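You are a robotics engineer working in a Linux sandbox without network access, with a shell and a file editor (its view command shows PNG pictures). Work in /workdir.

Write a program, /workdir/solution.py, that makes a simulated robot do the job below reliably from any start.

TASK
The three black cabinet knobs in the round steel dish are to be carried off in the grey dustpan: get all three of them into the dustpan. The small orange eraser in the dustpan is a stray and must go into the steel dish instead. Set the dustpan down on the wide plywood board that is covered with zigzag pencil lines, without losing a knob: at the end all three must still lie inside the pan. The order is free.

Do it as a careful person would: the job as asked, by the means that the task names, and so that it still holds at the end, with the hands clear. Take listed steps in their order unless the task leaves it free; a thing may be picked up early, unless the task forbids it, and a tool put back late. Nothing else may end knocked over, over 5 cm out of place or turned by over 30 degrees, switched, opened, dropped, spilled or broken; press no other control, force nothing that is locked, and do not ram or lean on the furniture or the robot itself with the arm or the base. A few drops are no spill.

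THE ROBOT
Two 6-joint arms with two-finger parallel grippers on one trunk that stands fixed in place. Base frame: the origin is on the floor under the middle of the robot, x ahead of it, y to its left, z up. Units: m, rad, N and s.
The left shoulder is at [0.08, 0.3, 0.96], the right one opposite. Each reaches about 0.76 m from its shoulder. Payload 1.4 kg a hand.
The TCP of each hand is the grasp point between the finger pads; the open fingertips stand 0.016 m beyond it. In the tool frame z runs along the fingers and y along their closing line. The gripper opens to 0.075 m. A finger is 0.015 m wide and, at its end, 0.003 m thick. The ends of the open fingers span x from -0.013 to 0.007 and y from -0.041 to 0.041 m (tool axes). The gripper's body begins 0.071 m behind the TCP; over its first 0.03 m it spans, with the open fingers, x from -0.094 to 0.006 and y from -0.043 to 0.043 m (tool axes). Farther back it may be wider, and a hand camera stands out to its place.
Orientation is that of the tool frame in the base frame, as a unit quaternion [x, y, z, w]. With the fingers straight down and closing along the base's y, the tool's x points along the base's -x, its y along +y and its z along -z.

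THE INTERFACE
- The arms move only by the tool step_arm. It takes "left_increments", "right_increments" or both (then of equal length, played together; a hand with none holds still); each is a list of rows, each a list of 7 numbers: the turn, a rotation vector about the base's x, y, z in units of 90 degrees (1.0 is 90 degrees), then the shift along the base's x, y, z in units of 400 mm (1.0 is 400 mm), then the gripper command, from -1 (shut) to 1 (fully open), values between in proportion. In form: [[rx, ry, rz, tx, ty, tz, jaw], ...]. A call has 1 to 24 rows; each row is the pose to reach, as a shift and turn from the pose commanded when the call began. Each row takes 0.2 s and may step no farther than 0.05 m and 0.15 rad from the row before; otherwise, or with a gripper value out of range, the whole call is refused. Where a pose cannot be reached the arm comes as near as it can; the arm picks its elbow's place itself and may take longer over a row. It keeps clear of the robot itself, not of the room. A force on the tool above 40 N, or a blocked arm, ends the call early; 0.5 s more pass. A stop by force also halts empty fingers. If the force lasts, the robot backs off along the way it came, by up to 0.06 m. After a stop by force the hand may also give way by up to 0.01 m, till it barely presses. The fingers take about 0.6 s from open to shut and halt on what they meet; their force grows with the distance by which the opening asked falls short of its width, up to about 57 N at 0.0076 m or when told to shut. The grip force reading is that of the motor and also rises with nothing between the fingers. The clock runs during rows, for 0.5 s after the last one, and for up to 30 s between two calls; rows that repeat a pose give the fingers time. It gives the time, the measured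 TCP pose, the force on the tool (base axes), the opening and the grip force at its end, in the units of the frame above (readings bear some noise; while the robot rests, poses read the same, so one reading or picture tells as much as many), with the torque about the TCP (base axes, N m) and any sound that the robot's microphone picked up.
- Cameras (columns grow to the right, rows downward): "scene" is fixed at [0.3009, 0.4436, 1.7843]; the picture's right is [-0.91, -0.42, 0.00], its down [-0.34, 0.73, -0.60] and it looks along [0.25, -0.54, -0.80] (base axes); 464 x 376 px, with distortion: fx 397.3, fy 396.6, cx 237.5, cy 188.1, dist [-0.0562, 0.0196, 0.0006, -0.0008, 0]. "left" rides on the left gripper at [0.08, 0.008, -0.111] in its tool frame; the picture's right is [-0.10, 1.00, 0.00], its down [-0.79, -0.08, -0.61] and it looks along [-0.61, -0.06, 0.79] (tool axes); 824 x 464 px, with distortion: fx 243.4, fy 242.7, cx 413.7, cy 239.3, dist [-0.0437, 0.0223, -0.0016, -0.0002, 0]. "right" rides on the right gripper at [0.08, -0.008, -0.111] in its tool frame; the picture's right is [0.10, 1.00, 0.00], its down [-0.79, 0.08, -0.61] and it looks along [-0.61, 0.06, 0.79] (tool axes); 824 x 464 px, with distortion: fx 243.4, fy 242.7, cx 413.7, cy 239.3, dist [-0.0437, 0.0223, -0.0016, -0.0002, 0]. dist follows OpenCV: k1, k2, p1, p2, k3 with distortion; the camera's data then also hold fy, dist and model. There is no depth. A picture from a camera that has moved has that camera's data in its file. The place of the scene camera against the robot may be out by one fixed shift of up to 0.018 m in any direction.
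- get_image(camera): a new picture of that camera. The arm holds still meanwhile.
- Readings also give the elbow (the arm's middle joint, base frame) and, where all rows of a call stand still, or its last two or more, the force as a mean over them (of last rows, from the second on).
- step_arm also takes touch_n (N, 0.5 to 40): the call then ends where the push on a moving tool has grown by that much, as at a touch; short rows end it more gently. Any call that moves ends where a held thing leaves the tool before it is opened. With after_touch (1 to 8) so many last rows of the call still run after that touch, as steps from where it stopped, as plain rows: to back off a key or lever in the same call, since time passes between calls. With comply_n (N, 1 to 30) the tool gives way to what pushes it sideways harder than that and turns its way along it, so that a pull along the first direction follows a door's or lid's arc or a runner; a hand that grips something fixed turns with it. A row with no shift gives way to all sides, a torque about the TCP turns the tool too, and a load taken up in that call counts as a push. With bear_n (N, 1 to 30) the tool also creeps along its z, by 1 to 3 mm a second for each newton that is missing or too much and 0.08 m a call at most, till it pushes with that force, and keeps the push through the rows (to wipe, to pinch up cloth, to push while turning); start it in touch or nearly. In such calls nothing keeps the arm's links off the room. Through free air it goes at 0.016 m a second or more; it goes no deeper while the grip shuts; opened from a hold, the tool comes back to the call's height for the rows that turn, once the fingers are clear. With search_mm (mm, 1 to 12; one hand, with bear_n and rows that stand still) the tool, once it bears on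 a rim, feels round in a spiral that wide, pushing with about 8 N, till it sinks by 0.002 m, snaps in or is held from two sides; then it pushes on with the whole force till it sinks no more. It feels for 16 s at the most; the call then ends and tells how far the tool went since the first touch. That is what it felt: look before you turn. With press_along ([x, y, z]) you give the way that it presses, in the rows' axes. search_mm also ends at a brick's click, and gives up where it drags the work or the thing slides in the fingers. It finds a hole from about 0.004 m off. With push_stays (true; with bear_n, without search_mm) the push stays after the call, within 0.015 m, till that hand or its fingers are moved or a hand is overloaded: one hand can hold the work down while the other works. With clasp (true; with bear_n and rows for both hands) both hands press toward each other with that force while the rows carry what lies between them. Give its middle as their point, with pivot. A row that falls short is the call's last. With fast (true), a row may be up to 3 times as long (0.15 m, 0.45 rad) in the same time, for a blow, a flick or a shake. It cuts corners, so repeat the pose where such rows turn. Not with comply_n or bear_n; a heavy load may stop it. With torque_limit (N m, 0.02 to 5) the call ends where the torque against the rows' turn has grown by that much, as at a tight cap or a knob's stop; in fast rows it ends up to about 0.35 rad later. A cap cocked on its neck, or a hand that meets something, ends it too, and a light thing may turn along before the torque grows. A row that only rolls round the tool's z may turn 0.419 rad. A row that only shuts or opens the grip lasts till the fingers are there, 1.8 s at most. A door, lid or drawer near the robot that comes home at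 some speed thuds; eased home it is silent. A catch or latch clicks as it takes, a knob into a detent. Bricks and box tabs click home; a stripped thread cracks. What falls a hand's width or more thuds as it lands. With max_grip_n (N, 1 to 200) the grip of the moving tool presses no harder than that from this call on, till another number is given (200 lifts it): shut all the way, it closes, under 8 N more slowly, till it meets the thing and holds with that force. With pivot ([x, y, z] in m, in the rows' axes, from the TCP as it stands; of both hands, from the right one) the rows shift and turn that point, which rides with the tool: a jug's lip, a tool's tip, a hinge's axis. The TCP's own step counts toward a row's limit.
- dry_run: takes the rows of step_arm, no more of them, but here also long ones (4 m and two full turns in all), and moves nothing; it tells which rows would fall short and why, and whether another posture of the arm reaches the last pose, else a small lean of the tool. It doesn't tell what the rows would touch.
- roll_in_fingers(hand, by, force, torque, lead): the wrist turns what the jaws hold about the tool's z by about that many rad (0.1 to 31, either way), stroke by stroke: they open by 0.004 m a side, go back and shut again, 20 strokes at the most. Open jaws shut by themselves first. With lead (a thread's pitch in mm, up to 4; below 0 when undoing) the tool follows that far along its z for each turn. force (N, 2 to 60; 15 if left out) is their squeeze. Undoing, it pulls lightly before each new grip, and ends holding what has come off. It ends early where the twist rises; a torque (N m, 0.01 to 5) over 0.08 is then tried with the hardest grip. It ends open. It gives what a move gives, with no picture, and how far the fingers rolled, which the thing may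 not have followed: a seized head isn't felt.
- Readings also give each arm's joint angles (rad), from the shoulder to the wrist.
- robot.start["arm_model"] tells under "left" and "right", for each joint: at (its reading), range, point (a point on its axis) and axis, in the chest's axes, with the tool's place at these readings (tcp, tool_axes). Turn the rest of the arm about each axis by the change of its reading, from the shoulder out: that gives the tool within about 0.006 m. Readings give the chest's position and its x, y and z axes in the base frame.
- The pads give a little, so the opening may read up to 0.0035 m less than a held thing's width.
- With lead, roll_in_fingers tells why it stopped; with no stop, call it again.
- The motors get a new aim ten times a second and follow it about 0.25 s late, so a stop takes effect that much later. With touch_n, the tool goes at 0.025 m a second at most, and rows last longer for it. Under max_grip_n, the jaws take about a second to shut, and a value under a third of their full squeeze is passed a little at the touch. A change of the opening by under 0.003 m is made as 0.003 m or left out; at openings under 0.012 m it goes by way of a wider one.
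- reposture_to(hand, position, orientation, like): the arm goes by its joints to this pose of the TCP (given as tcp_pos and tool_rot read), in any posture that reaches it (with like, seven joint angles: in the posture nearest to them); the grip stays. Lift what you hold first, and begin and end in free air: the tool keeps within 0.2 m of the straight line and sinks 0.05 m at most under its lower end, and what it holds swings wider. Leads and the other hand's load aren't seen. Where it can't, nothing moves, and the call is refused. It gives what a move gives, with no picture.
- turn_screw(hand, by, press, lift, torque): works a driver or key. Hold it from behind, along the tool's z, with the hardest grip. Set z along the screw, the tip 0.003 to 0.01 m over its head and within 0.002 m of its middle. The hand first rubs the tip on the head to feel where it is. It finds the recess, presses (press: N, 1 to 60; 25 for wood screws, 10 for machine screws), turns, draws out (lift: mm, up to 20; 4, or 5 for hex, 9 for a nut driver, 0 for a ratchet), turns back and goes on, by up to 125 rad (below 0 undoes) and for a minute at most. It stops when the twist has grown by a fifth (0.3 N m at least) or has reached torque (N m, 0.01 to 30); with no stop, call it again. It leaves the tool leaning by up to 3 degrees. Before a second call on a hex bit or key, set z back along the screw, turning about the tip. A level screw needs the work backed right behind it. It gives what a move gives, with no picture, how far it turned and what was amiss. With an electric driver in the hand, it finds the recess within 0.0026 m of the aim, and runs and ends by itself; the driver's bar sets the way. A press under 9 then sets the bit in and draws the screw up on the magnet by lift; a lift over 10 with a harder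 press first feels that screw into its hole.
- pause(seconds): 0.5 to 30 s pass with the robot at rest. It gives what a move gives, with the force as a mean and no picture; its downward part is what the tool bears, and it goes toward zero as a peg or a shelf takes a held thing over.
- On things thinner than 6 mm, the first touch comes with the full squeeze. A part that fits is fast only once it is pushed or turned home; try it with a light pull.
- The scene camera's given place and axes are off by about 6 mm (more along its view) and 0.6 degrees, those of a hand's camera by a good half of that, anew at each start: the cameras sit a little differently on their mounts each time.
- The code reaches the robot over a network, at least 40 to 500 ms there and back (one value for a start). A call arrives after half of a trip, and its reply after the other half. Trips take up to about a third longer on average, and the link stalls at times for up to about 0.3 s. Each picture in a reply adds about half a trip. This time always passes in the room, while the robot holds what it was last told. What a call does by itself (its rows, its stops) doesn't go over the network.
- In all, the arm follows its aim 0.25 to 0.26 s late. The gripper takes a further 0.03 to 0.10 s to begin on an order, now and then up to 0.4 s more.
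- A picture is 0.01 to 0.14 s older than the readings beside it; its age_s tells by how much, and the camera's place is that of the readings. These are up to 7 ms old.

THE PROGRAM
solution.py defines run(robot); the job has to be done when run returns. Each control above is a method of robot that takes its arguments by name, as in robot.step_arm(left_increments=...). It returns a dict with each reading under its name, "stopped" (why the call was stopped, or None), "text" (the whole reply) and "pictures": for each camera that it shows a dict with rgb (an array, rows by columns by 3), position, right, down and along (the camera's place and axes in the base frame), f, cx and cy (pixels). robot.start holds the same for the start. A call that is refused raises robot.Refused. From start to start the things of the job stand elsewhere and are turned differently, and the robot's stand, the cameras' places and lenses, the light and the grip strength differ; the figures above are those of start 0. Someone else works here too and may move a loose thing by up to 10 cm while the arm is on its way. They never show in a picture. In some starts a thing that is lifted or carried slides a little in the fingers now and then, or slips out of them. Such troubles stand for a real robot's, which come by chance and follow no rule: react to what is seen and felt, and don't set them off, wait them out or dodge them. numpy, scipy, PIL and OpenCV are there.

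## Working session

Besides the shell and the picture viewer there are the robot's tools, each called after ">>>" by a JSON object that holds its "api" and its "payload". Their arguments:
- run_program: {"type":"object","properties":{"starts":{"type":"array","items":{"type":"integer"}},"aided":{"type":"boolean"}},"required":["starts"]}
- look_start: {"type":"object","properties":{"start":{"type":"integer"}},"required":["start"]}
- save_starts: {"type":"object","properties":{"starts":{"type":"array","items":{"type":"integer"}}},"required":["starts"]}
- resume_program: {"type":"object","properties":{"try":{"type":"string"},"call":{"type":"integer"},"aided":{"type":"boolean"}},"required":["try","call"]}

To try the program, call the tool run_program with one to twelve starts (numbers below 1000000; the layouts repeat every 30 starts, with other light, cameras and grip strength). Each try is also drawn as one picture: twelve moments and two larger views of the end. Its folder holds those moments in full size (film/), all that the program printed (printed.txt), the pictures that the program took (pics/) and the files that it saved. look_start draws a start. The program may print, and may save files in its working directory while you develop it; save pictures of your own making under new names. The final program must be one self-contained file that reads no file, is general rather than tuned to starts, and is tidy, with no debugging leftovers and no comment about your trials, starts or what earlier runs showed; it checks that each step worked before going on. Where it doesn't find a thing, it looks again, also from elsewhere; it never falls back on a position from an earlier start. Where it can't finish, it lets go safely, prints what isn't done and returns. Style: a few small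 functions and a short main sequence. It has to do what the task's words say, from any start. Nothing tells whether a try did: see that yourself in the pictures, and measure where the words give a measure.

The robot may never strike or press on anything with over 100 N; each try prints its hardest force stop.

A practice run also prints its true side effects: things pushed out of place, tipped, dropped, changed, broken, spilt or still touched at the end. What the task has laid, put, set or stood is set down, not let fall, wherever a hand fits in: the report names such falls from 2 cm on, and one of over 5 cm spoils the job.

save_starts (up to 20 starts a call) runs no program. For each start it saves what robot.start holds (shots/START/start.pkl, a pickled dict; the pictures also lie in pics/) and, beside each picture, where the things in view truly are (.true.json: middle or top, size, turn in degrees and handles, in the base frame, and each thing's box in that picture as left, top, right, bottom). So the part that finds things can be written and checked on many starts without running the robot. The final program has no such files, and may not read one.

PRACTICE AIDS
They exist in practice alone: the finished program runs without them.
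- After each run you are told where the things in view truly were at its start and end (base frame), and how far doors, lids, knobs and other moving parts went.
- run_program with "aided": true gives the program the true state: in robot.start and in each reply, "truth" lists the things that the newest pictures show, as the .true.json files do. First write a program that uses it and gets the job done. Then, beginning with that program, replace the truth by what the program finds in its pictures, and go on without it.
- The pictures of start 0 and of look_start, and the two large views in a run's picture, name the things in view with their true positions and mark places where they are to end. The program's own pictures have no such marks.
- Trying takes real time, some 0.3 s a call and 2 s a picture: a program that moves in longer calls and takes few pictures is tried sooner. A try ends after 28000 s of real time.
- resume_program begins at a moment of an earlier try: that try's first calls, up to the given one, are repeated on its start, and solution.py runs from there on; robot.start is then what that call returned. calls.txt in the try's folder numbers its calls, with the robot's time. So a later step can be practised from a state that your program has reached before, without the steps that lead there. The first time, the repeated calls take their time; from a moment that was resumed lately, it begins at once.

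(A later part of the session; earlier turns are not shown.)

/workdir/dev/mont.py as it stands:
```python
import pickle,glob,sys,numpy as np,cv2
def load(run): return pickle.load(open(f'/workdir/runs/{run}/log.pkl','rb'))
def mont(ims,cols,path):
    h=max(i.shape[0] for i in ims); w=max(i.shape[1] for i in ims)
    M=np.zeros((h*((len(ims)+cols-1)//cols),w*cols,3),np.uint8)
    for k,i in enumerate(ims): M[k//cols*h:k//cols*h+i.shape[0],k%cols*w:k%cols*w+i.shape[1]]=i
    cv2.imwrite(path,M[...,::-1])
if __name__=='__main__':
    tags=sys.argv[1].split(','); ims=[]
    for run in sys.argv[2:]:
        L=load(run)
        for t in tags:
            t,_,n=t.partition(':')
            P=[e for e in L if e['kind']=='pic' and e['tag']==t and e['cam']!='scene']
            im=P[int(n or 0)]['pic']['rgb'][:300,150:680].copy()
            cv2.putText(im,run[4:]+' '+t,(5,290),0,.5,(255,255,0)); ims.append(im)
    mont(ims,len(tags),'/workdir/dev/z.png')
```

```bash
cd /workdir && cat dev/p1.py
```

```text
import cv2
import numpy as np
from scipy.spatial.transform import Rotation as Rot

BENCH = 0.9
ANY = (0, 0, 0)


def wire(segments, gap=0.008):
    """Rows of (point, direction, the side from which it shows) along the segments."""
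    rows = []
    for a, b, side in segments:
        a, run = np.array(a, float), np.subtract(b, a)
        length = np.linalg.norm(run)
        n = max(1, round(length / gap))
        rows += [[a + run * (k + 0.5) / n, run / length, side] for k in range(n)]
    return np.array(rows, float)


def mirrored(segments):
    return segments + [np.multiply(s, [1, -1, 1]) for s in segments]


def circle(radius, z, n):
    a = np.arange(n) * 2 * np.pi / n
    return np.c_[radius * np.cos(a), radius * np.sin(a), np.full(n, z)]


def loop(points, facing=0):
    return [(a, b, facing * np.cross(np.subtract(b, a), [0, 0, 1])) for a, b in zip(points, np.roll(points, -1, 0))]


def box(x, y, z):
    return [(x, y, z), (-x, y, z), (-x, -y, z), (x, -y, z)]


OUTLINES = {
    'pan': wire(mirrored([
        ((-.1335, 0, .001), (-.1335, .121, .001), ANY), ((-.094, 0, .0158), (-.094, .119, .0158), ANY),
        ((.083, 0, .0473), (.083, .121, .0473), ANY), ((.08, 0, .003), (.08, .119, .003), (-1, 0, 0)),
        ((-.0843, .121, .0119), (.03, .121, .0473), ANY), ((.03, .121, .0473), (.083, .121, .0473), ANY),
        ((0, .119, .003), (.08, .119, .003), (0, -1, -.15)), ((.08, .119, .003), (.08, .119, .047), (-.05, -1, 0))])),
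    'dish': wire(loop(circle(.0735, .041, 48))),
    'board': wire(loop(box(.15, .1, .018)) + loop(box(.15, .1, 0), 1), 0.012),
}


def finger(half, side):
    """Outline of one finger in the tool frame."""
    outer = [(.005, half + .003, .011), (.005, half + .006, -.006), (.005, half + .0205, -.043)]
    inner = [(.003, half, .0163), (-.006, half, .0168), (-.028, half, -.013)]
    return wire([(*np.multiply(line[k:k + 2], [1, side, 1]), ANY) for line in (outer, inner) for k in (0, 1)], 0.003)


def rotation(pose):
    return Rot.from_rotvec([pose[3], pose[4], 0]) * Rot.from_rotvec([0, 0, pose[5]])


def placed(outline, pose):
    world = outline @ rotation(pose).as_matrix().T
    world[:, 0] += pose[:3]
    return world


def sample(image, uv):
    flat = uv.reshape(-1, uv.shape[-2], 2).astype(np.float32)
    parts = [cv2.remap(image, flat[k:k + 30000], None, cv2.INTER_LINEAR, borderMode=cv2.BORDER_REPLICATE) for k in range(0, len(flat), 30000)]
    return np.concatenate(parts).reshape(uv.shape[:-1] + image.shape[2:])


class View:
    def __init__(self, picture):
        self.picture = picture
        self.log = np.log(cv2.GaussianBlur(picture['rgb'].astype(np.float32), (0, 0), 0.7) + 15)
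        self.clear = np.zeros(self.log.shape[:2], np.float32)
        self.clear[3:290, 3:-3] = 1
        red, green, blue = np.moveaxis(self.log, 2, 0)
        grey = self.log.mean(2)
        lines = np.minimum(cv2.morphologyEx(grey, cv2.MORPH_BLACKHAT, np.ones((5, 5))), 0.15)
        self.maps = {'dark': -grey, 'pale': cv2.GaussianBlur(blue - red, (0, 0), 1.2),
                     'lined': cv2.GaussianBlur(lines, (0, 0), 2), 'orange': np.minimum(red - green, green - blue)}
        self.aim(np.zeros(6))

    def aim(self, error):
        p = self.picture
        self.place = p['position'] + error[:3]
        self.axes = rotation(error).as_matrix() @ np.array([p['right'], p['down'], p['along']]).T

    def project(self, points):
        p = self.picture
        c = (points - self.place) @ self.axes
        depth = np.maximum(c[..., 2], 1e-4)
        x, y = c[..., 0] / depth, c[..., 1] / depth
        k1, k2, p1, p2, k3 = p['dist']
        r = np.minimum(x * x + y * y, 5)
        gain = 1 + r * (k1 + r * (k2 + r * k3))
        return np.stack([p['f'] * (x * gain + 2 * p1 * x * y + p2 * (r + 2 * x * x)) + p['cx'],
                         p['fy'] * (y * gain + 2 * p2 * x * y + p1 * (r + 2 * y * y)) + p['cy']], -1)

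    def hide(self, points):
        hull = cv2.convexHull(np.clip(self.project(points), -2000, 2000).astype(np.int32))
        cv2.fillConvexPoly(self.clear, hull, 0)
        cv2.polylines(self.clear, [hull], True, 0, 6)

    def trace(self, world):
        """Pixels of an outline, its normals there, and which of its points can be seen."""
        points = world[..., 0, :]
        uv = self.project(points)
        run = self.project(points + 1e-3 * world[..., 1, :]) - uv
        normal = run[..., ::-1] * [1, -1] / (np.linalg.norm(run, axis=-1, keepdims=True) + 1e-9)
        facing = ((self.place - points) * world[..., 2, :]).sum(-1) >= 0
        return uv, normal, facing & (sample(self.clear, uv) > 0.9)

    def edges(self, world, reach):
        """For each point of an outline the best edge within reach: its pixel, normal and weight."""
        uv, normal, seen = self.trace(world)
        span = np.maximum(2, reach * self.picture['f'] / np.linalg.norm(world[:, 0] - self.place, axis=1))
        steps = np.linspace(-1, 1, 2 * int(np.median(span) * 2) + 1)
        spots = uv[:, None] + (span[:, None] * steps)[..., None] * normal[:, None]
        across, ahead = normal[:, None], normal[:, None, ::-1] * [1, -1]
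        sharp, rough = (self.contrast(spots, a, b) for a, b in ((across, ahead), (ahead, across)))
        weight = np.maximum(sharp - rough, 0) / (sharp + 0.05 ** 2) * (sample(self.clear, spots) > 0.9)
        best = np.arange(len(uv)), (sharp ** 0.15 * weight * (1 - 0.4 * steps ** 2)).argmax(1)
        return spots[best], normal, seen * weight[best], seen, span

    def contrast(self, spots, across, ahead):
        jump = sum(sample(self.log, spots + across + k * ahead) - sample(self.log, spots - across + k * ahead)
                   for k in (-1.5, 0, 1.5)) / 3
        return jump.mean(2) ** 2 + (2.5 * (jump[..., 0] - jump[..., 2])) ** 2


def fit(view, outlines, start, cov, reaches, guess):
    """Adjusts the camera's error (row 0) and the poses (further rows) until the outlines lie on edges."""
    state, prior = guess.copy(), np.linalg.inv(cov)
    for reach in reaches:
        view.aim(state[0])
        found = {k: view.edges(placed(o, state[k]), reach) for k, o in outlines.items()}
        for _ in range(3):
            view.aim(state[0])
            info, pull, quality = prior.copy(), prior @ (start - state).ravel(), {}
            for k, (spots, normal, weight, seen, span) in found.items():
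                points = placed(outlines[k], state[k])[:, 0]
                uv = view.project(points)
                miss = ((spots - uv) * normal).sum(1)
                slope = ((view.project(points + 1e-4 * np.eye(3)[:, None]) - uv) * normal).sum(2).T / 1e-4
                rows = np.zeros((len(uv), *state.shape))
                rows[:, 0] = -np.c_[slope, np.cross(points - view.place, slope)]
                rows[:, k] = np.c_[slope, np.cross(points - state[k, :3], slope)]
                rows = rows.reshape(len(uv), -1)
                scale = span / 2.5
                trust = weight / (1 + (miss / scale) ** 2) ** 2 / (SIG ** 2)
                info += rows.T @ (rows * trust[:, None])
                pull += rows.T @ (trust * miss)
                quality[k] = (weight * (abs(miss) < 0.7 * span)).sum() / max(1, seen.sum()), seen.mean()
            state += np.linalg.solve(info, pull).reshape(state.shape)
    view.aim(state[0])
    return state, np.linalg.inv(info), quality
SIG=2.0


def grid(*axes):
    return np.stack(np.meshgrid(*axes, indexing='ij'), -1).reshape(-1, len(axes))


def spread(shape, poses):
    """A shape's points at each of many (x, y, z, yaw)."""
    c, s = np.cos(poses[:, 3:]), np.sin(poses[:, 3:])
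    x, y, z = shape.T
    return np.stack([c * x - s * y, s * x + c * y, z + 0 * c], -1) + poses[:, None, :3]


def peaks(poses, score, count, apart, turn=0.0):
    best, score = [], score.copy()
    for _ in range(count):
        k = score.argmax()
        best.append((poses[k], score[k]))
        score[np.hypot(np.hypot(*(poses - poses[k])[:, :2].T), turn * (poses[:, 3] - poses[k, 3])) < apart] = -9
    return best



def along(corners, n):
    """n points on each side of a chain of corners."""
    return np.concatenate([np.linspace(a, b, n + 2)[1:-1] for a, b in zip(corners, corners[1:])])


def arc(radius, z):
    return circle(radius, z, 36)[np.arange(-7, 8)]


def rim(x, y, z, n):
    return along(box(x, y, z) + box(x, y, z)[:1], n)


def wall(y, x):
    return along([(-.07, y, .016), (.03, y, .047), (x, y, .047), (x, 0, .047), (x, -y, .047), (.03, -y, .047), (-.07, -y, .016)], 3)


# A cue is (map, points, other points, step): the map is higher by about that step at the first points.
CUES = {
    'pan': [('pale', wall(.105, .065), wall(.138, .11), .3),
            ('dark', along([(-.112, -.12, .008), (-.112, .12, .008)], 8), along([(-.07, -.12, .003), (-.07, .12, .003)], 8), .3)],
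    'dish': [('pale', arc(.069, .028), arc(.095, .041), .2), ('pale', arc(.069, .028), arc(.05, .014), .2),
             ('lined', circle(.072, .041, 24), circle(.09, .041, 24), .04)],
    'board': [('pale', rim(.138, .088, .018, 7), rim(.17, .12, .009, 7), .08),
              ('lined', grid(np.linspace(-.11, .11, 9), [-.035, .035], [.018]), grid(np.linspace(-.11, .11, 9), [-.082, .082], [.018]), .015)],
    'knob': [('dark', *np.array(mirrored([
        ((-.012, .003, .006), (-.0185, .005, .001)), ((-.009, .009, .006), (-.0135, .0135, .002)),
        ((-.004, .012, .006), (-.006, .018, .004)), ((0, .0125, .006), (0, .019, .006)),
        ((0, .005, .025), (0, .012, .025)), ((.005, .002, .025), (.012, .004, .027))])).swapaxes(0, 1), .9)],
    'eraser': [('orange', rim(.016, .008, .007, 4), rim(.029, .018, .006, 4), .35)],
}


def likeness(view, cues, poses):
    """How well each of many (x, y, z, yaw) agrees with the cues, up to 1."""
    total = 0
    for name, these, those, step in cues:
        image = np.where(view.clear > 0, view.maps[name], np.nan)
        high, low = (sample(image, view.project(spread(points, poses))) for points in (these, those))
        total += np.nan_to_num(np.clip((high - low) / step, -0.5, 1)).mean(1)
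    return total / len(cues)


def spot(view, name, centre, reach, step, ground):
    """The likeliest (x, y, z, yaw) of a small thing within reach of a place, with their scores."""
    steps = np.arange(-reach, reach + step / 2, step)
    poses = grid(centre[0] + steps, centre[1] + steps, [0], np.arange(-1.55, 1.55, 0.1) if name == 'eraser' else [0])
    poses[:, 2] = ground(poses)
    if name == 'knob':
        poses[:, 3] = np.arctan2(poses[:, 1] - view.place[1], poses[:, 0] - view.place[0])
    score = likeness(view, CUES[name], poses)
    found = []
    for pose, top in peaks(poses, score, 5, 0.024):
        near = (score > top - 0.08) & (abs(poses - pose) < [0.012, 0.012, 1, 0.6]).all(1)
        found.append((np.average(poses[near], 0, score[near] - top + 0.08), top))
    return found
```

```bash
cd /workdir && cat dev/lib2.py dev/main2.py
```

```text
import pickle
TIP=np.array([0,0,.012]); BENCH=.9
LOG=[]
def save(): pickle.dump(LOG,open('log.pkl','wb'))
def turned(yaw,tilt): return Rot.from_euler('ZY',[yaw,np.pi-tilt])
class Arm:
    def __init__(s,robot,h):
        s.r=robot; s.h=h; s.last=robot.start; s.jaw=1; s.err=np.zeros(6); s.side=1 if h=='left' else -1
        s.base=np.array([.06,.3*s.side])
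        v=View(robot.start['pictures'][h]); P,R=s.read()
        s.cam=R.inv().apply(v.place-P); s.camR=R.inv()*v.axes; s.cam_true=s.cam.copy()
    def read(s): return np.array(s.last[s.h+'_tcp_pos']),Rot.from_quat(s.last[s.h+'_tool_rot'])
    def pose(s):
        P,R=s.read(); T=Rot.from_rotvec(s.err[:3])*R
        return P+R.apply(s.cam)+s.err[3:]+T.apply(TIP-s.cam_true),T
    @property
    def width(s): return s.last[s.h+'_grip_width']
    def stretch(s,tip,R):
        W=tip-R.apply([.0438,0,.1784]); out=W[:2]-s.base; r=np.linalg.norm(out); z=R.apply([0,0,1]); z=np.array([z[:2]@out/r,z[2]])
        return np.linalg.norm([r-.02,W[2]-.96]-.074*z/np.linalg.norm(z))
    def tilt(s,stops,least=20,limit=.499):
        for t in np.radians(np.arange(least,58.)):
            if all(s.stretch(np.array(p),turned(y,t))<limit for p,y in stops): break
        return t
    def heading(s,p): return np.arctan2(p[1]-s.base[1],p[0]-s.base[0])
    def lean(s,p,yaw=None,least=20):
        yaw=s.heading(p) if yaw is None else yaw
        return turned(yaw,s.tilt([(p,yaw)],least))
    def rel(s,d,rv=np.zeros(3),step=0.03,**kw):
        d=np.array(d,float); rv=np.array(rv,float)
        n=int(min(24,max(1,np.ceil(np.linalg.norm(d)/step),np.ceil(np.linalg.norm(rv)/0.1))))
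        rows=[[*(rv*k/n/(np.pi/2)),*(d*k/n/0.4),s.jaw] for k in range(1,n+1)]
        s.last=s.r.step_arm(**{s.h+'_increments':[[float(v) for v in r] for r in rows]},**kw)
        p,r=s.pose(); h=s.h; o=s.last
        print('%.1f'%o['time_s'],h[0],'d',(d*1000).round(0),'at',p.round(4),np.round(r.as_euler('ZYX',degrees=True),1),'F',o[h+'_force'],'T',o[h+'_wrist_torque'],'w',o[h+'_grip_width'],o[h+'_finger_force'],'q4 %.2f'%o[h+'_joint angles'][3],o['stopped'] or '',[l for l in o['text'].split('\n') if not l.startswith(('left_','right_','time_s','chest')) and 'joints allow' not in l] or '')
        LOG.append(dict(kind='move',hand=h,d=d,rv=rv,reply={k:v for k,v in o.items() if k!='pictures'}))
    def move(s,P,R=None,tol=None,**kw):
        R=s.pose()[1] if R is None else R
        for _ in range(3):
            p,r=s.pose()
            s.rel((np.array(P)-R.apply(TIP))-(p-r.apply(TIP)),(R*r.inv()).as_rotvec(),**kw)
            if tol is None or np.linalg.norm(s.pose()[0]-P)<tol: break
    def lower(s,P,R,give=.012):
        lost=0
        for _ in range(10):
            z=s.pose()[0][2]; gap=z-P[2]
            if gap<.0015 or lost>give: break
            down=np.clip(.65*gap,.004,.03)
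            s.move([P[0],P[1],z-down],R,step=.012)
            sunk=z-s.pose()[0][2]; lost=lost+down-sunk if sunk<.3*down else 0
        print('   lowered',((s.pose()[0]-P)*1000).round(1),'lost',round(lost,4))
    def grip(s,width,**kw):
        s.jaw=width/.0375-1; s.rel([0,0,0],**kw)
    def snap(s,tag='',cam=None):
        cam=cam or s.h
        o=s.r.get_image(camera=cam); p=o['pictures'][cam]
        LOG.append(dict(kind='pic',cam=cam,tag=tag,pic=p,truth=o.get('truth'),err=s.err.copy(),cam_true=s.cam_true.copy(),reply={k:v for k,v in s.last.items() if k!='pictures'}))
        for n in ('dustpan','cabinet knob','eraser','steel parts dish','penciled shelf panel'):
            if things(o['truth'],n): TR[n]=things(o['truth'],n)
        show(tag); v=View(p)
        if cam!='scene':
            F=wire(finger_segments(s.width/2),0.003)[:,0]; tv=s.toolview(p)
            for side in (F[F[:,1]>0],F[F[:,1]<0]):
                m=np.zeros_like(v.usable); cv2.fillConvexPoly(m,cv2.convexHull(tv.project(side).astype(np.int32)),1)
                v.usable[cv2.dilate(m,np.ones((7,7)))>0]=0
            v.usable[280:]=0
        return v
    def toolview(s,p):
        v=View(p); v.place=s.cam_true; v.axes=s.camR; return v
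    def calib_fingers(s,v):
        x,q,n=fit(s.toolview(v.pic),lambda _:FINGERS,np.zeros(6),[0,0,0,.004,.004,.004],[14,10,6,3,2])
        s.cam_true=s.cam_true+x[3:]; print('fingers',s.h,(x[3:]*1000).round(1),q,n)
    def calib(s,v,first=False):
        sig=np.r_[np.radians([3,3,3]),.005,.005,.005] if first else np.r_[np.radians([.7,.7,.7]),.002,.002,.002]
        d=TR['steel parts dish'][0]['centre']
        W=np.concatenate([posed(PAN,pan_pose()),posed(DISH,(d[0],d[1],0))])
        best=None
        for e0 in ([np.r_[np.radians([0,a,b]),0,0,0] for a in (-4,0,4) for b in (-4,0,4)] if first else [s.err]):
            r=fit(v,lambda _:W,e0,sig,[20,14,10,6,4,2] if first else [10,6,4,2])
            if best is None or r[1]>best[1]: best=r
        x,q,n=best
        if q>.45: s.err=x
        print('calib',s.h,np.degrees(x[:3]).round(2),(x[3:]*1000).round(1),'%.2f'%q,n); LOG[-1]['fit']=best
def ring(r,z,n):
    a=np.linspace(0,2*np.pi,n+1); P=np.c_[r*np.cos(a),r*np.sin(a),0*a+z]
    return [(P[i],P[i+1],UP) for i in range(n)]
DISH=wire(ring(.0735,.041,24))
TR={}; SHOWN={}
def things(tr,name): return [t for t in tr if t['name']==name and 'centre' in t]
def pan_pose():
    t=TR['dustpan'][0]; a=np.radians(t['yaw']+180); a=(a+np.pi)%(2*np.pi)-np.pi
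    return np.array([t['centre'][0]-.038*np.cos(a),t['centre'][1]-.038*np.sin(a),a])
def show(tag):
    out=[]
    for n,ts in TR.items():
        for t in ts:
            key=(n,tuple(t['centre']),t['tilt'])
            if key not in SHOWN: SHOWN[key]=1; out.append('%s %s y%d t%d'%(n.split()[-1],t['centre'],t['yaw'],t['tilt']))
    print('   PIC',tag,'; '.join(out))
def at(pose,x,y,z): return np.array([pose[0]+x*np.cos(pose[2])-y*np.sin(pose[2]),pose[1]+x*np.sin(pose[2])+y*np.cos(pose[2]),z])
def inside(pose,p):
    d=Rot.from_euler('z',-pose[2]).apply([p[0]-pose[0],p[1]-pose[1],0]); return -.09<d[0]<.08 and abs(d[1])<.12
def over(a):
    p,r=a.pose()
    if p[2]<.96: a.move([p[0]-.01,p[1],.98],tol=.012)
    a.jaw=1; a.move([0.45,a.side*0.22,1.09],turned(-a.side*.14,.42))
def approach(a,find,width,tag):
    for _ in range(4):
        P,R=find(); a.jaw=width/.0375-1
        H=P+[0,0,.06]-.025*np.r_[R.apply([0,0,1])[:2]/np.linalg.norm(R.apply([0,0,1])[:2]),0]
        yaw=np.arctan2(*R.apply([0,0,1])[1::-1]); t=np.degrees(np.arccos(-R.apply([0,0,1])[2]))
        a.move(H,a.lean(H,yaw,t)); a.calib(a.snap(tag+'_hover'))
        if np.linalg.norm(find()[0]-P)>.008: continue
        a.move(P+[0,0,.03]+(H-P)*[.3,.3,0],R); a.calib(a.snap(tag+'_near'))
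        if np.linalg.norm(find()[0]-P)>.008: continue
        a.lower(P,R); a.snap(tag+'_at')
        if np.linalg.norm(find()[0]-P)>.008: a.move(H,R); continue
        return P,R
def lift(a,z,least):
    p,r=a.pose(); yaw=np.arctan2(*r.apply([0,0,1])[1::-1]); H=np.array([p[0],p[1],z]); a.move(H,a.lean(H,yaw,least),tol=.006,step=.02)
def run(robot):
    try: job(robot)
    finally: save()
def job(robot):
    Lf,Rt=Arm(robot,'left'),Arm(robot,'right')
    for a in (Lf,Rt):
        p,r=a.pose(); a.move([min(p[0],0.38),p[1],0.985]); over(a)
    Lf.snap('over','scene')
    for a in (Lf,Rt):
        v=a.snap('over'); a.calib_fingers(v); a.calib(v,True)
    for _ in range(9):
        out=sorted([t['centre'] for t in TR['cabinet knob'] if not inside(pan_pose(),t['centre'])])
        d=TR['steel parts dish'][0]['centre']; e=TR['eraser'][0]['centre']
        if out:
            k=np.array(out[0])
            def find():
                t=min(TR['cabinet knob'],key=lambda t:np.linalg.norm(t['centre']-k)); P=np.array([*t['centre'][:2],t['foot_top_z'][0]+.007]); return P,Lf.lean(P+[0,0,.02])
            P,R=approach(Lf,find,.044,'knob'); Lf.grip(0,max_grip_n=30); up=Lf.pose()[0][2]-P[2]+.007
            lift(Lf,.968,20); Lf.snap('knob_up')
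            if Lf.width>.005:
                others=[t['centre'] for t in TR['cabinet knob']+TR['eraser']]
                spots=[(.035,.012),(.035,-.038),(-.02,.005),(-.02,-.045),(-.02,.055),(.035,.06)]
                sp=[s for s in spots if min(np.linalg.norm(at(pan_pose(),*s,0)[:2]-o[:2]) for o in others)>.04][0]
                H=at(pan_pose(),sp[0]-.02,sp[1],.968); Lf.move(H,Lf.lean(H),step=.02); Lf.calib(Lf.snap('put_hover'))
                if Lf.width>.005:
                    Q=at(pan_pose(),*sp,.902+up); Lf.lower(Q,Lf.lean(Q+[0,0,.02])); Lf.snap('put_at'); Lf.grip(.044); lift(Lf,.965,20)
        elif np.hypot(e[0]-d[0],e[1]-d[1])>.05:
            def find():
                t=TR['eraser'][0]; yaw=(np.radians(t['yaw'])+np.pi/2)%np.pi-np.pi/2; P=at((*t['centre'][:2],yaw),-.006,0,t['foot_top_z'][0]+.007); return P,Lf.lean(P+[0,0,.02],yaw)
            P,R=approach(Lf,find,.038,'eraser'); Lf.grip(0,max_grip_n=30); up=Lf.pose()[0][2]-P[2]+.007
            t=np.degrees(np.arccos(-R.apply([0,0,1])[2])); lift(Lf,.968,t); Lf.snap('eraser_up')
            if Lf.width>.005:
                H=np.array([d[0]-.015,d[1],.968]); Lf.move(H,Lf.lean(H,None,t),step=.02); Lf.calib(Lf.snap('dish_hover'))
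                if Lf.width>.005:
                    d=TR['steel parts dish'][0]['centre']; Q=np.array([d[0],d[1],.912+up]); Lf.lower(Q,Lf.lean(Q,None,t)); Lf.snap('dish_at'); Lf.grip(.04); lift(Lf,.965,20)
        else: break
        over(Lf); Lf.calib(Lf.snap('over'))
    Lf.move([.42,.36,1.09],turned(0,.42)); Lf.snap('parked','scene')
    for _ in range(3):
        Rt.calib(Rt.snap('over')); b=TR['penciled shelf panel'][0]['centre']; pp=pan_pose()
        if np.hypot(pp[0]-b[0],pp[1]-b[1])<.04: break
        goal=np.array([b[0]-.01,b[1],-.3]); G=(.02,-.12)
        def find():
            pp=pan_pose(); P=at(pp,*G,TR['dustpan'][0]['foot_top_z'][0]+.028)
            return P,turned(pp[2],Rt.tilt([(at(pp,*G,.985),pp[2]),(at(goal,*G,.985),goal[2])],30,.505))
        P,R=approach(Rt,find,.034,'wall'); pp=pan_pose(); Rt.grip(0,max_grip_n=200); Rt.snap('wall_shut'); z0=Rt.pose()[0][2]
        level=Rot.from_rotvec(np.radians([2,-1,0]))
        P=Rt.pose()[0]; Rt.move([P[0],P[1],z0+.042],level*R,tol=.005,step=.008); Rt.snap('wall_up'); Rt.snap('wall_up','scene')
        for k in range(1,7):
            if Rt.width<.001: break
            f=k/6; mid=pp+(goal-pp)*[f**3 if goal[0]>pp[0] else f,f,f]
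            Rt.move(at(mid,*G,z0+.042),Rot.from_euler('z',mid[2]-pp[2])*level*R,step=.012); Rt.snap('carry')
        Rt.snap('carry','scene')
        if Rt.width>.001:
            R2=Rot.from_euler('z',goal[2]-pp[2])*R; Rt.lower(at(goal,*G,z0+.016),R2,.018); Rt.snap('set')
        Rt.grip(.034); p,r=Rt.pose(); Rt.move(p+[-.02,0,.05],r,tol=.01); Rt.jaw=1; Rt.move([0.45,-.33,1.09],turned(0,.42)); Rt.snap('end'); Rt.snap('end','scene')
```

```bash
cd /workdir && cat dev/t7.py dev/t9.py dev/ev.py; ls dev runs
```

```text
from ev import *
import p1 as M, time, zlib
from multiprocessing import Pool
cv2.setNumThreads(1)
GT=pickle.load(open('gt.pkl','rb'))
def one(run):
    P=list(pics(run)); rng=np.random.default_rng(zlib.crc32(run.encode())); out=[]
    for i,tag,cam,err,*_ in GT[run]:
        if tag!='over' or not (i<2 or i>26): continue
        e=P[i]; v=mkview(M,e); T=e['T']
        for name in ('pan','dish' if cam=='left' else 'board'):
            first=name=='pan'; e0=err+np.r_[rng.normal(size=3)*.005,np.radians(rng.uniform(-6,6,3))]*first
            t=time.time(); O=M.OUTLINES[name]
            yaws={'pan':np.arange(-.75,.8,.15),'dish':[0],'board':np.arange(0,np.pi,.13)}[name]
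            poses=M.grid(np.arange(.42,.84,.012),v.place[1]+np.arange(-.42,.42,.012),[.9],yaws); C=[]
            for tl in (M.grid([0],[0],[0],[-.07,0,.07],[-.07,0,.07],[0]) if first else [np.zeros(6)]):
                v.aim(e0+tl); C+=[(p,sc,tl) for p,sc in M.peaks(poses,M.likeness(v,M.CUES[name],poses),2 if first else 10,.025,.1)]
            C.sort(key=lambda c:-c[1]); res=[]
            sig=np.r_[[.006]*3,[.05]*3] if first else np.r_[[.001]*3,[.004]*3]
            cov=np.diag(np.r_[sig,.05,.05,1e-4,1e-4,1e-4,.3 if name!='dish' else 1e-4]**2)
            for p,sc,tl in C:
                st=np.array([e0,[*p[:3],0,0,p[3]]]); s,c,q=M.fit(v,{1:O},st,cov,[.02,.015,.01,.006,.004,.002,.002],st+[tl,0*tl])
                sc=M.likeness(v,M.CUES[name],s[1:,[0,1,2,5]])[0]
                cm=v.axes.T@(s[1,:3]-v.place); v.aim(err); d=np.linalg.norm(cm-v.axes.T@(tpose(T,name)[:3]-v.place))
                res.append((q[1][0],q[1][1],d,sc))
            res=np.array(res); ok=res[:,2]<.008; b=(res[:,0]+.5*res[:,3]).argmax(); far=res[:,2]>.02
            out.append((name,ok.sum(),ok.argmax(),*res[b],res[far,0].max(initial=0),res[far,3].max(initial=0),(res[:,0]+.5*res[:,3])[far].max(initial=0),time.time()-t,run,i))
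    return out
if __name__=='__main__':
    with Pool(2) as p: R=sum(p.map(one,RUNS),[])
    for name in M.OUTLINES:
        A=np.array([r[1:-2] for r in R if r[0]==name],float)
        print(name,len(A),'cols: nok first q vis d sc badq badsc badsum t'); print(' min',A.min(0).round(3)); print(' med',np.median(A,0).round(3)); print(' max',A.max(0).round(3))
        for r in R:
            if r[0]==name and (r[5]>.006 or r[3]+.5*r[6]<r[9]+.15): print('   ',np.round(r[1:-2],3),r[-2:])
from ev import *
import p1 as M, time, zlib
from multiprocessing import Pool
cv2.setNumThreads(1); np.set_printoptions(suppress=True,linewidth=170)
GT=pickle.load(open('gt.pkl','rb'))
def one(run):
    P=list(pics(run)); out=[]
    for i,tag,cam,err,*_ in GT[run]:
        e=P[i]; v=mkview(M,e); T=e['T']; v.aim(err); d=tpose(T,'dish'); pn=tpose(T,'pan')
        def ground(p): return np.where(np.hypot(*(p[:,:2]-d[:2]).T)<.07,.914,np.where((abs(p[:,:2]-pn[:2])<[.09,.12]).all(1),.9035,.9))
        K=np.array([t['centre'] for t in T['knob']]); E=T['eraser'][0]; ey=np.radians(E['yaw']); ec=np.array(E['centre'][:2])-.0075*np.array([np.cos(ey),np.sin(ey)])
        if tag=='over':
            t=time.time(); c=(d+pn)/2 if cam=='left' else pn; F=M.spot(v,'knob',c,.24,.003,ground)
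            D=[min(np.hypot(*(K[:,:2]-f[0][:2]).T)) for f in F]; sc=np.array([f[1] for f in F]); good=np.array(D)<.01
            out.append(('Kover'+cam,good[:3].sum(),sc[good].min(initial=1),sc[~good].max(initial=0),max([x for x in D if x<.01],default=0)*1000,time.time()-t,run,i))
            t=time.time(); F=M.spot(v,'eraser',c,.24,.008,ground); G=M.spot(v,'eraser',F[0][0],.012,.002,ground)[0]
            if cam=='left': out.append(('Eover',G[1],F[1][1],*((G[0][:2]-ec)*1000),np.degrees(G[0][3]-ey),time.time()-t,run,i))
        elif tag.startswith('knob'):
            tip=np.array(e['reply']['left_tcp_pos']); k=K[np.hypot(*(K[:,:2]-tip[:2]-[.025*(tag=='knob_hover'),0]).T).argmin()]
            G=M.spot(v,'knob',k,.014,.001,ground)[0]; out.append((tag,G[1],*((G[0][:2]-k[:2])*1000),run,i))
        elif tag.startswith('eraser'):
            G=M.spot(v,'eraser',ec,.014,.002,ground)[0]; out.append((tag,G[1],*((G[0][:2]-ec)*1000),np.degrees(G[0][3]-ey),run,i))
    return out
if __name__=='__main__':
    with Pool(2) as p: R=sum(p.map(one,RUNS),[])
    for name in sorted({r[0] for r in R}):
        A=np.array([r[1:-2] for r in R if r[0]==name],float)
        print(name,len(A)); print(' min',A.min(0).round(2)); print(' med',np.median(A,0).round(2)); print(' max',A.max(0).round(2))
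        for r in R:
            if r[0]==name and name.startswith('Kover') and (r[1]<3 or r[2]<r[3]+.1): print('   ',np.round(r[1:-2],2),r[-2:])
import pickle,glob,sys,numpy as np,cv2
sys.path.insert(0,'/workdir/dev')
from mont import load,mont
from scipy.spatial.transform import Rotation as Rot
RUNS=sorted(r.split('/')[-1] for r in glob.glob('/workdir/runs/00[56]_start*'))
NAMES={'dustpan':'pan','steel parts dish':'dish','penciled shelf panel':'board','cabinet knob':'knob','eraser':'eraser'}
def pics(run):
    T={}
    for e in load(run):
        if e['kind']!='pic': continue
        cur={}
        for t in e['truth']:
            if t['name'] in NAMES and 'centre' in t: cur.setdefault(NAMES[t['name']],[]).append(t)
        T.update(cur); e['T']=dict(T); e['cur']=cur
        if e['cam']!='scene': yield e
def tpose(T,n):
    t=T[n][0]; c=t['centre']; a=np.radians(t['yaw'])
    if n=='pan':
        a=(a+2*np.pi)%(2*np.pi)-np.pi; return np.array([c[0]-.038*np.cos(a),c[1]-.038*np.sin(a),c[2]-.032,0,0,a])
    return np.array([c[0],c[1],.9,0,0,a])
def olderr(e):
    x=e['fit'][0] if 'fit' in e else e['err']; return np.r_[x[3:],x[:3]]
def mkview(M,e):
    v=M.View(e['pic']); h=e['cam']; r=e['reply']; P=np.array(r[h+'_tcp_pos']); R=Rot.from_quat(r[h+'_tool_rot'])
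    cam=R.inv().apply(v.place-P)
    for s in (1,-1): v.hide(P+R.apply(M.finger(r[h+'_grip_width']/2,s)[:,0]+cam-e['cam_true']))
    return v
def draw(M,v,worlds,Z=2,crop=(0,300,0,824)):
    im=cv2.resize(v.picture['rgb'],None,fx=Z,fy=Z,interpolation=cv2.INTER_CUBIC)
    for w in worlds:
        if w.ndim==3: uv,n,seen=v.trace(w)
        else: uv=v.project(w); seen=np.ones(len(uv),bool)
        for p,s in zip(uv,seen):
            if s and abs(p).max()<3000: cv2.circle(im,tuple(((p+.5)*Z-.5).round().astype(int).tolist()),1,(0,255,0),-1)
    return im[crop[0]*Z:crop[1]*Z,crop[2]*Z:crop[3]*Z]
dev:
ba.py
cam.py
ev.py
gt.pkl
gt.py
kin.py
layouts.txt
lib0.py
lib1.py
lib2.py
m0.png
m1.png
m2.png
m3.png
main1.py
main2.py
mont.py
p1.py
refine.py
t1.py
t2.py
t3.py
t4.py
t5.py
t6.py
t7.py
t8.py
t9.py
vis.py
z.png
z2.png
zoom.py

runs:
003_start0
004_start0
005_start0
005_start15
005_start3
006_start1
006_start10
006_start14
006_start21
006_start22
006_start5
006_start7
006_start8
```

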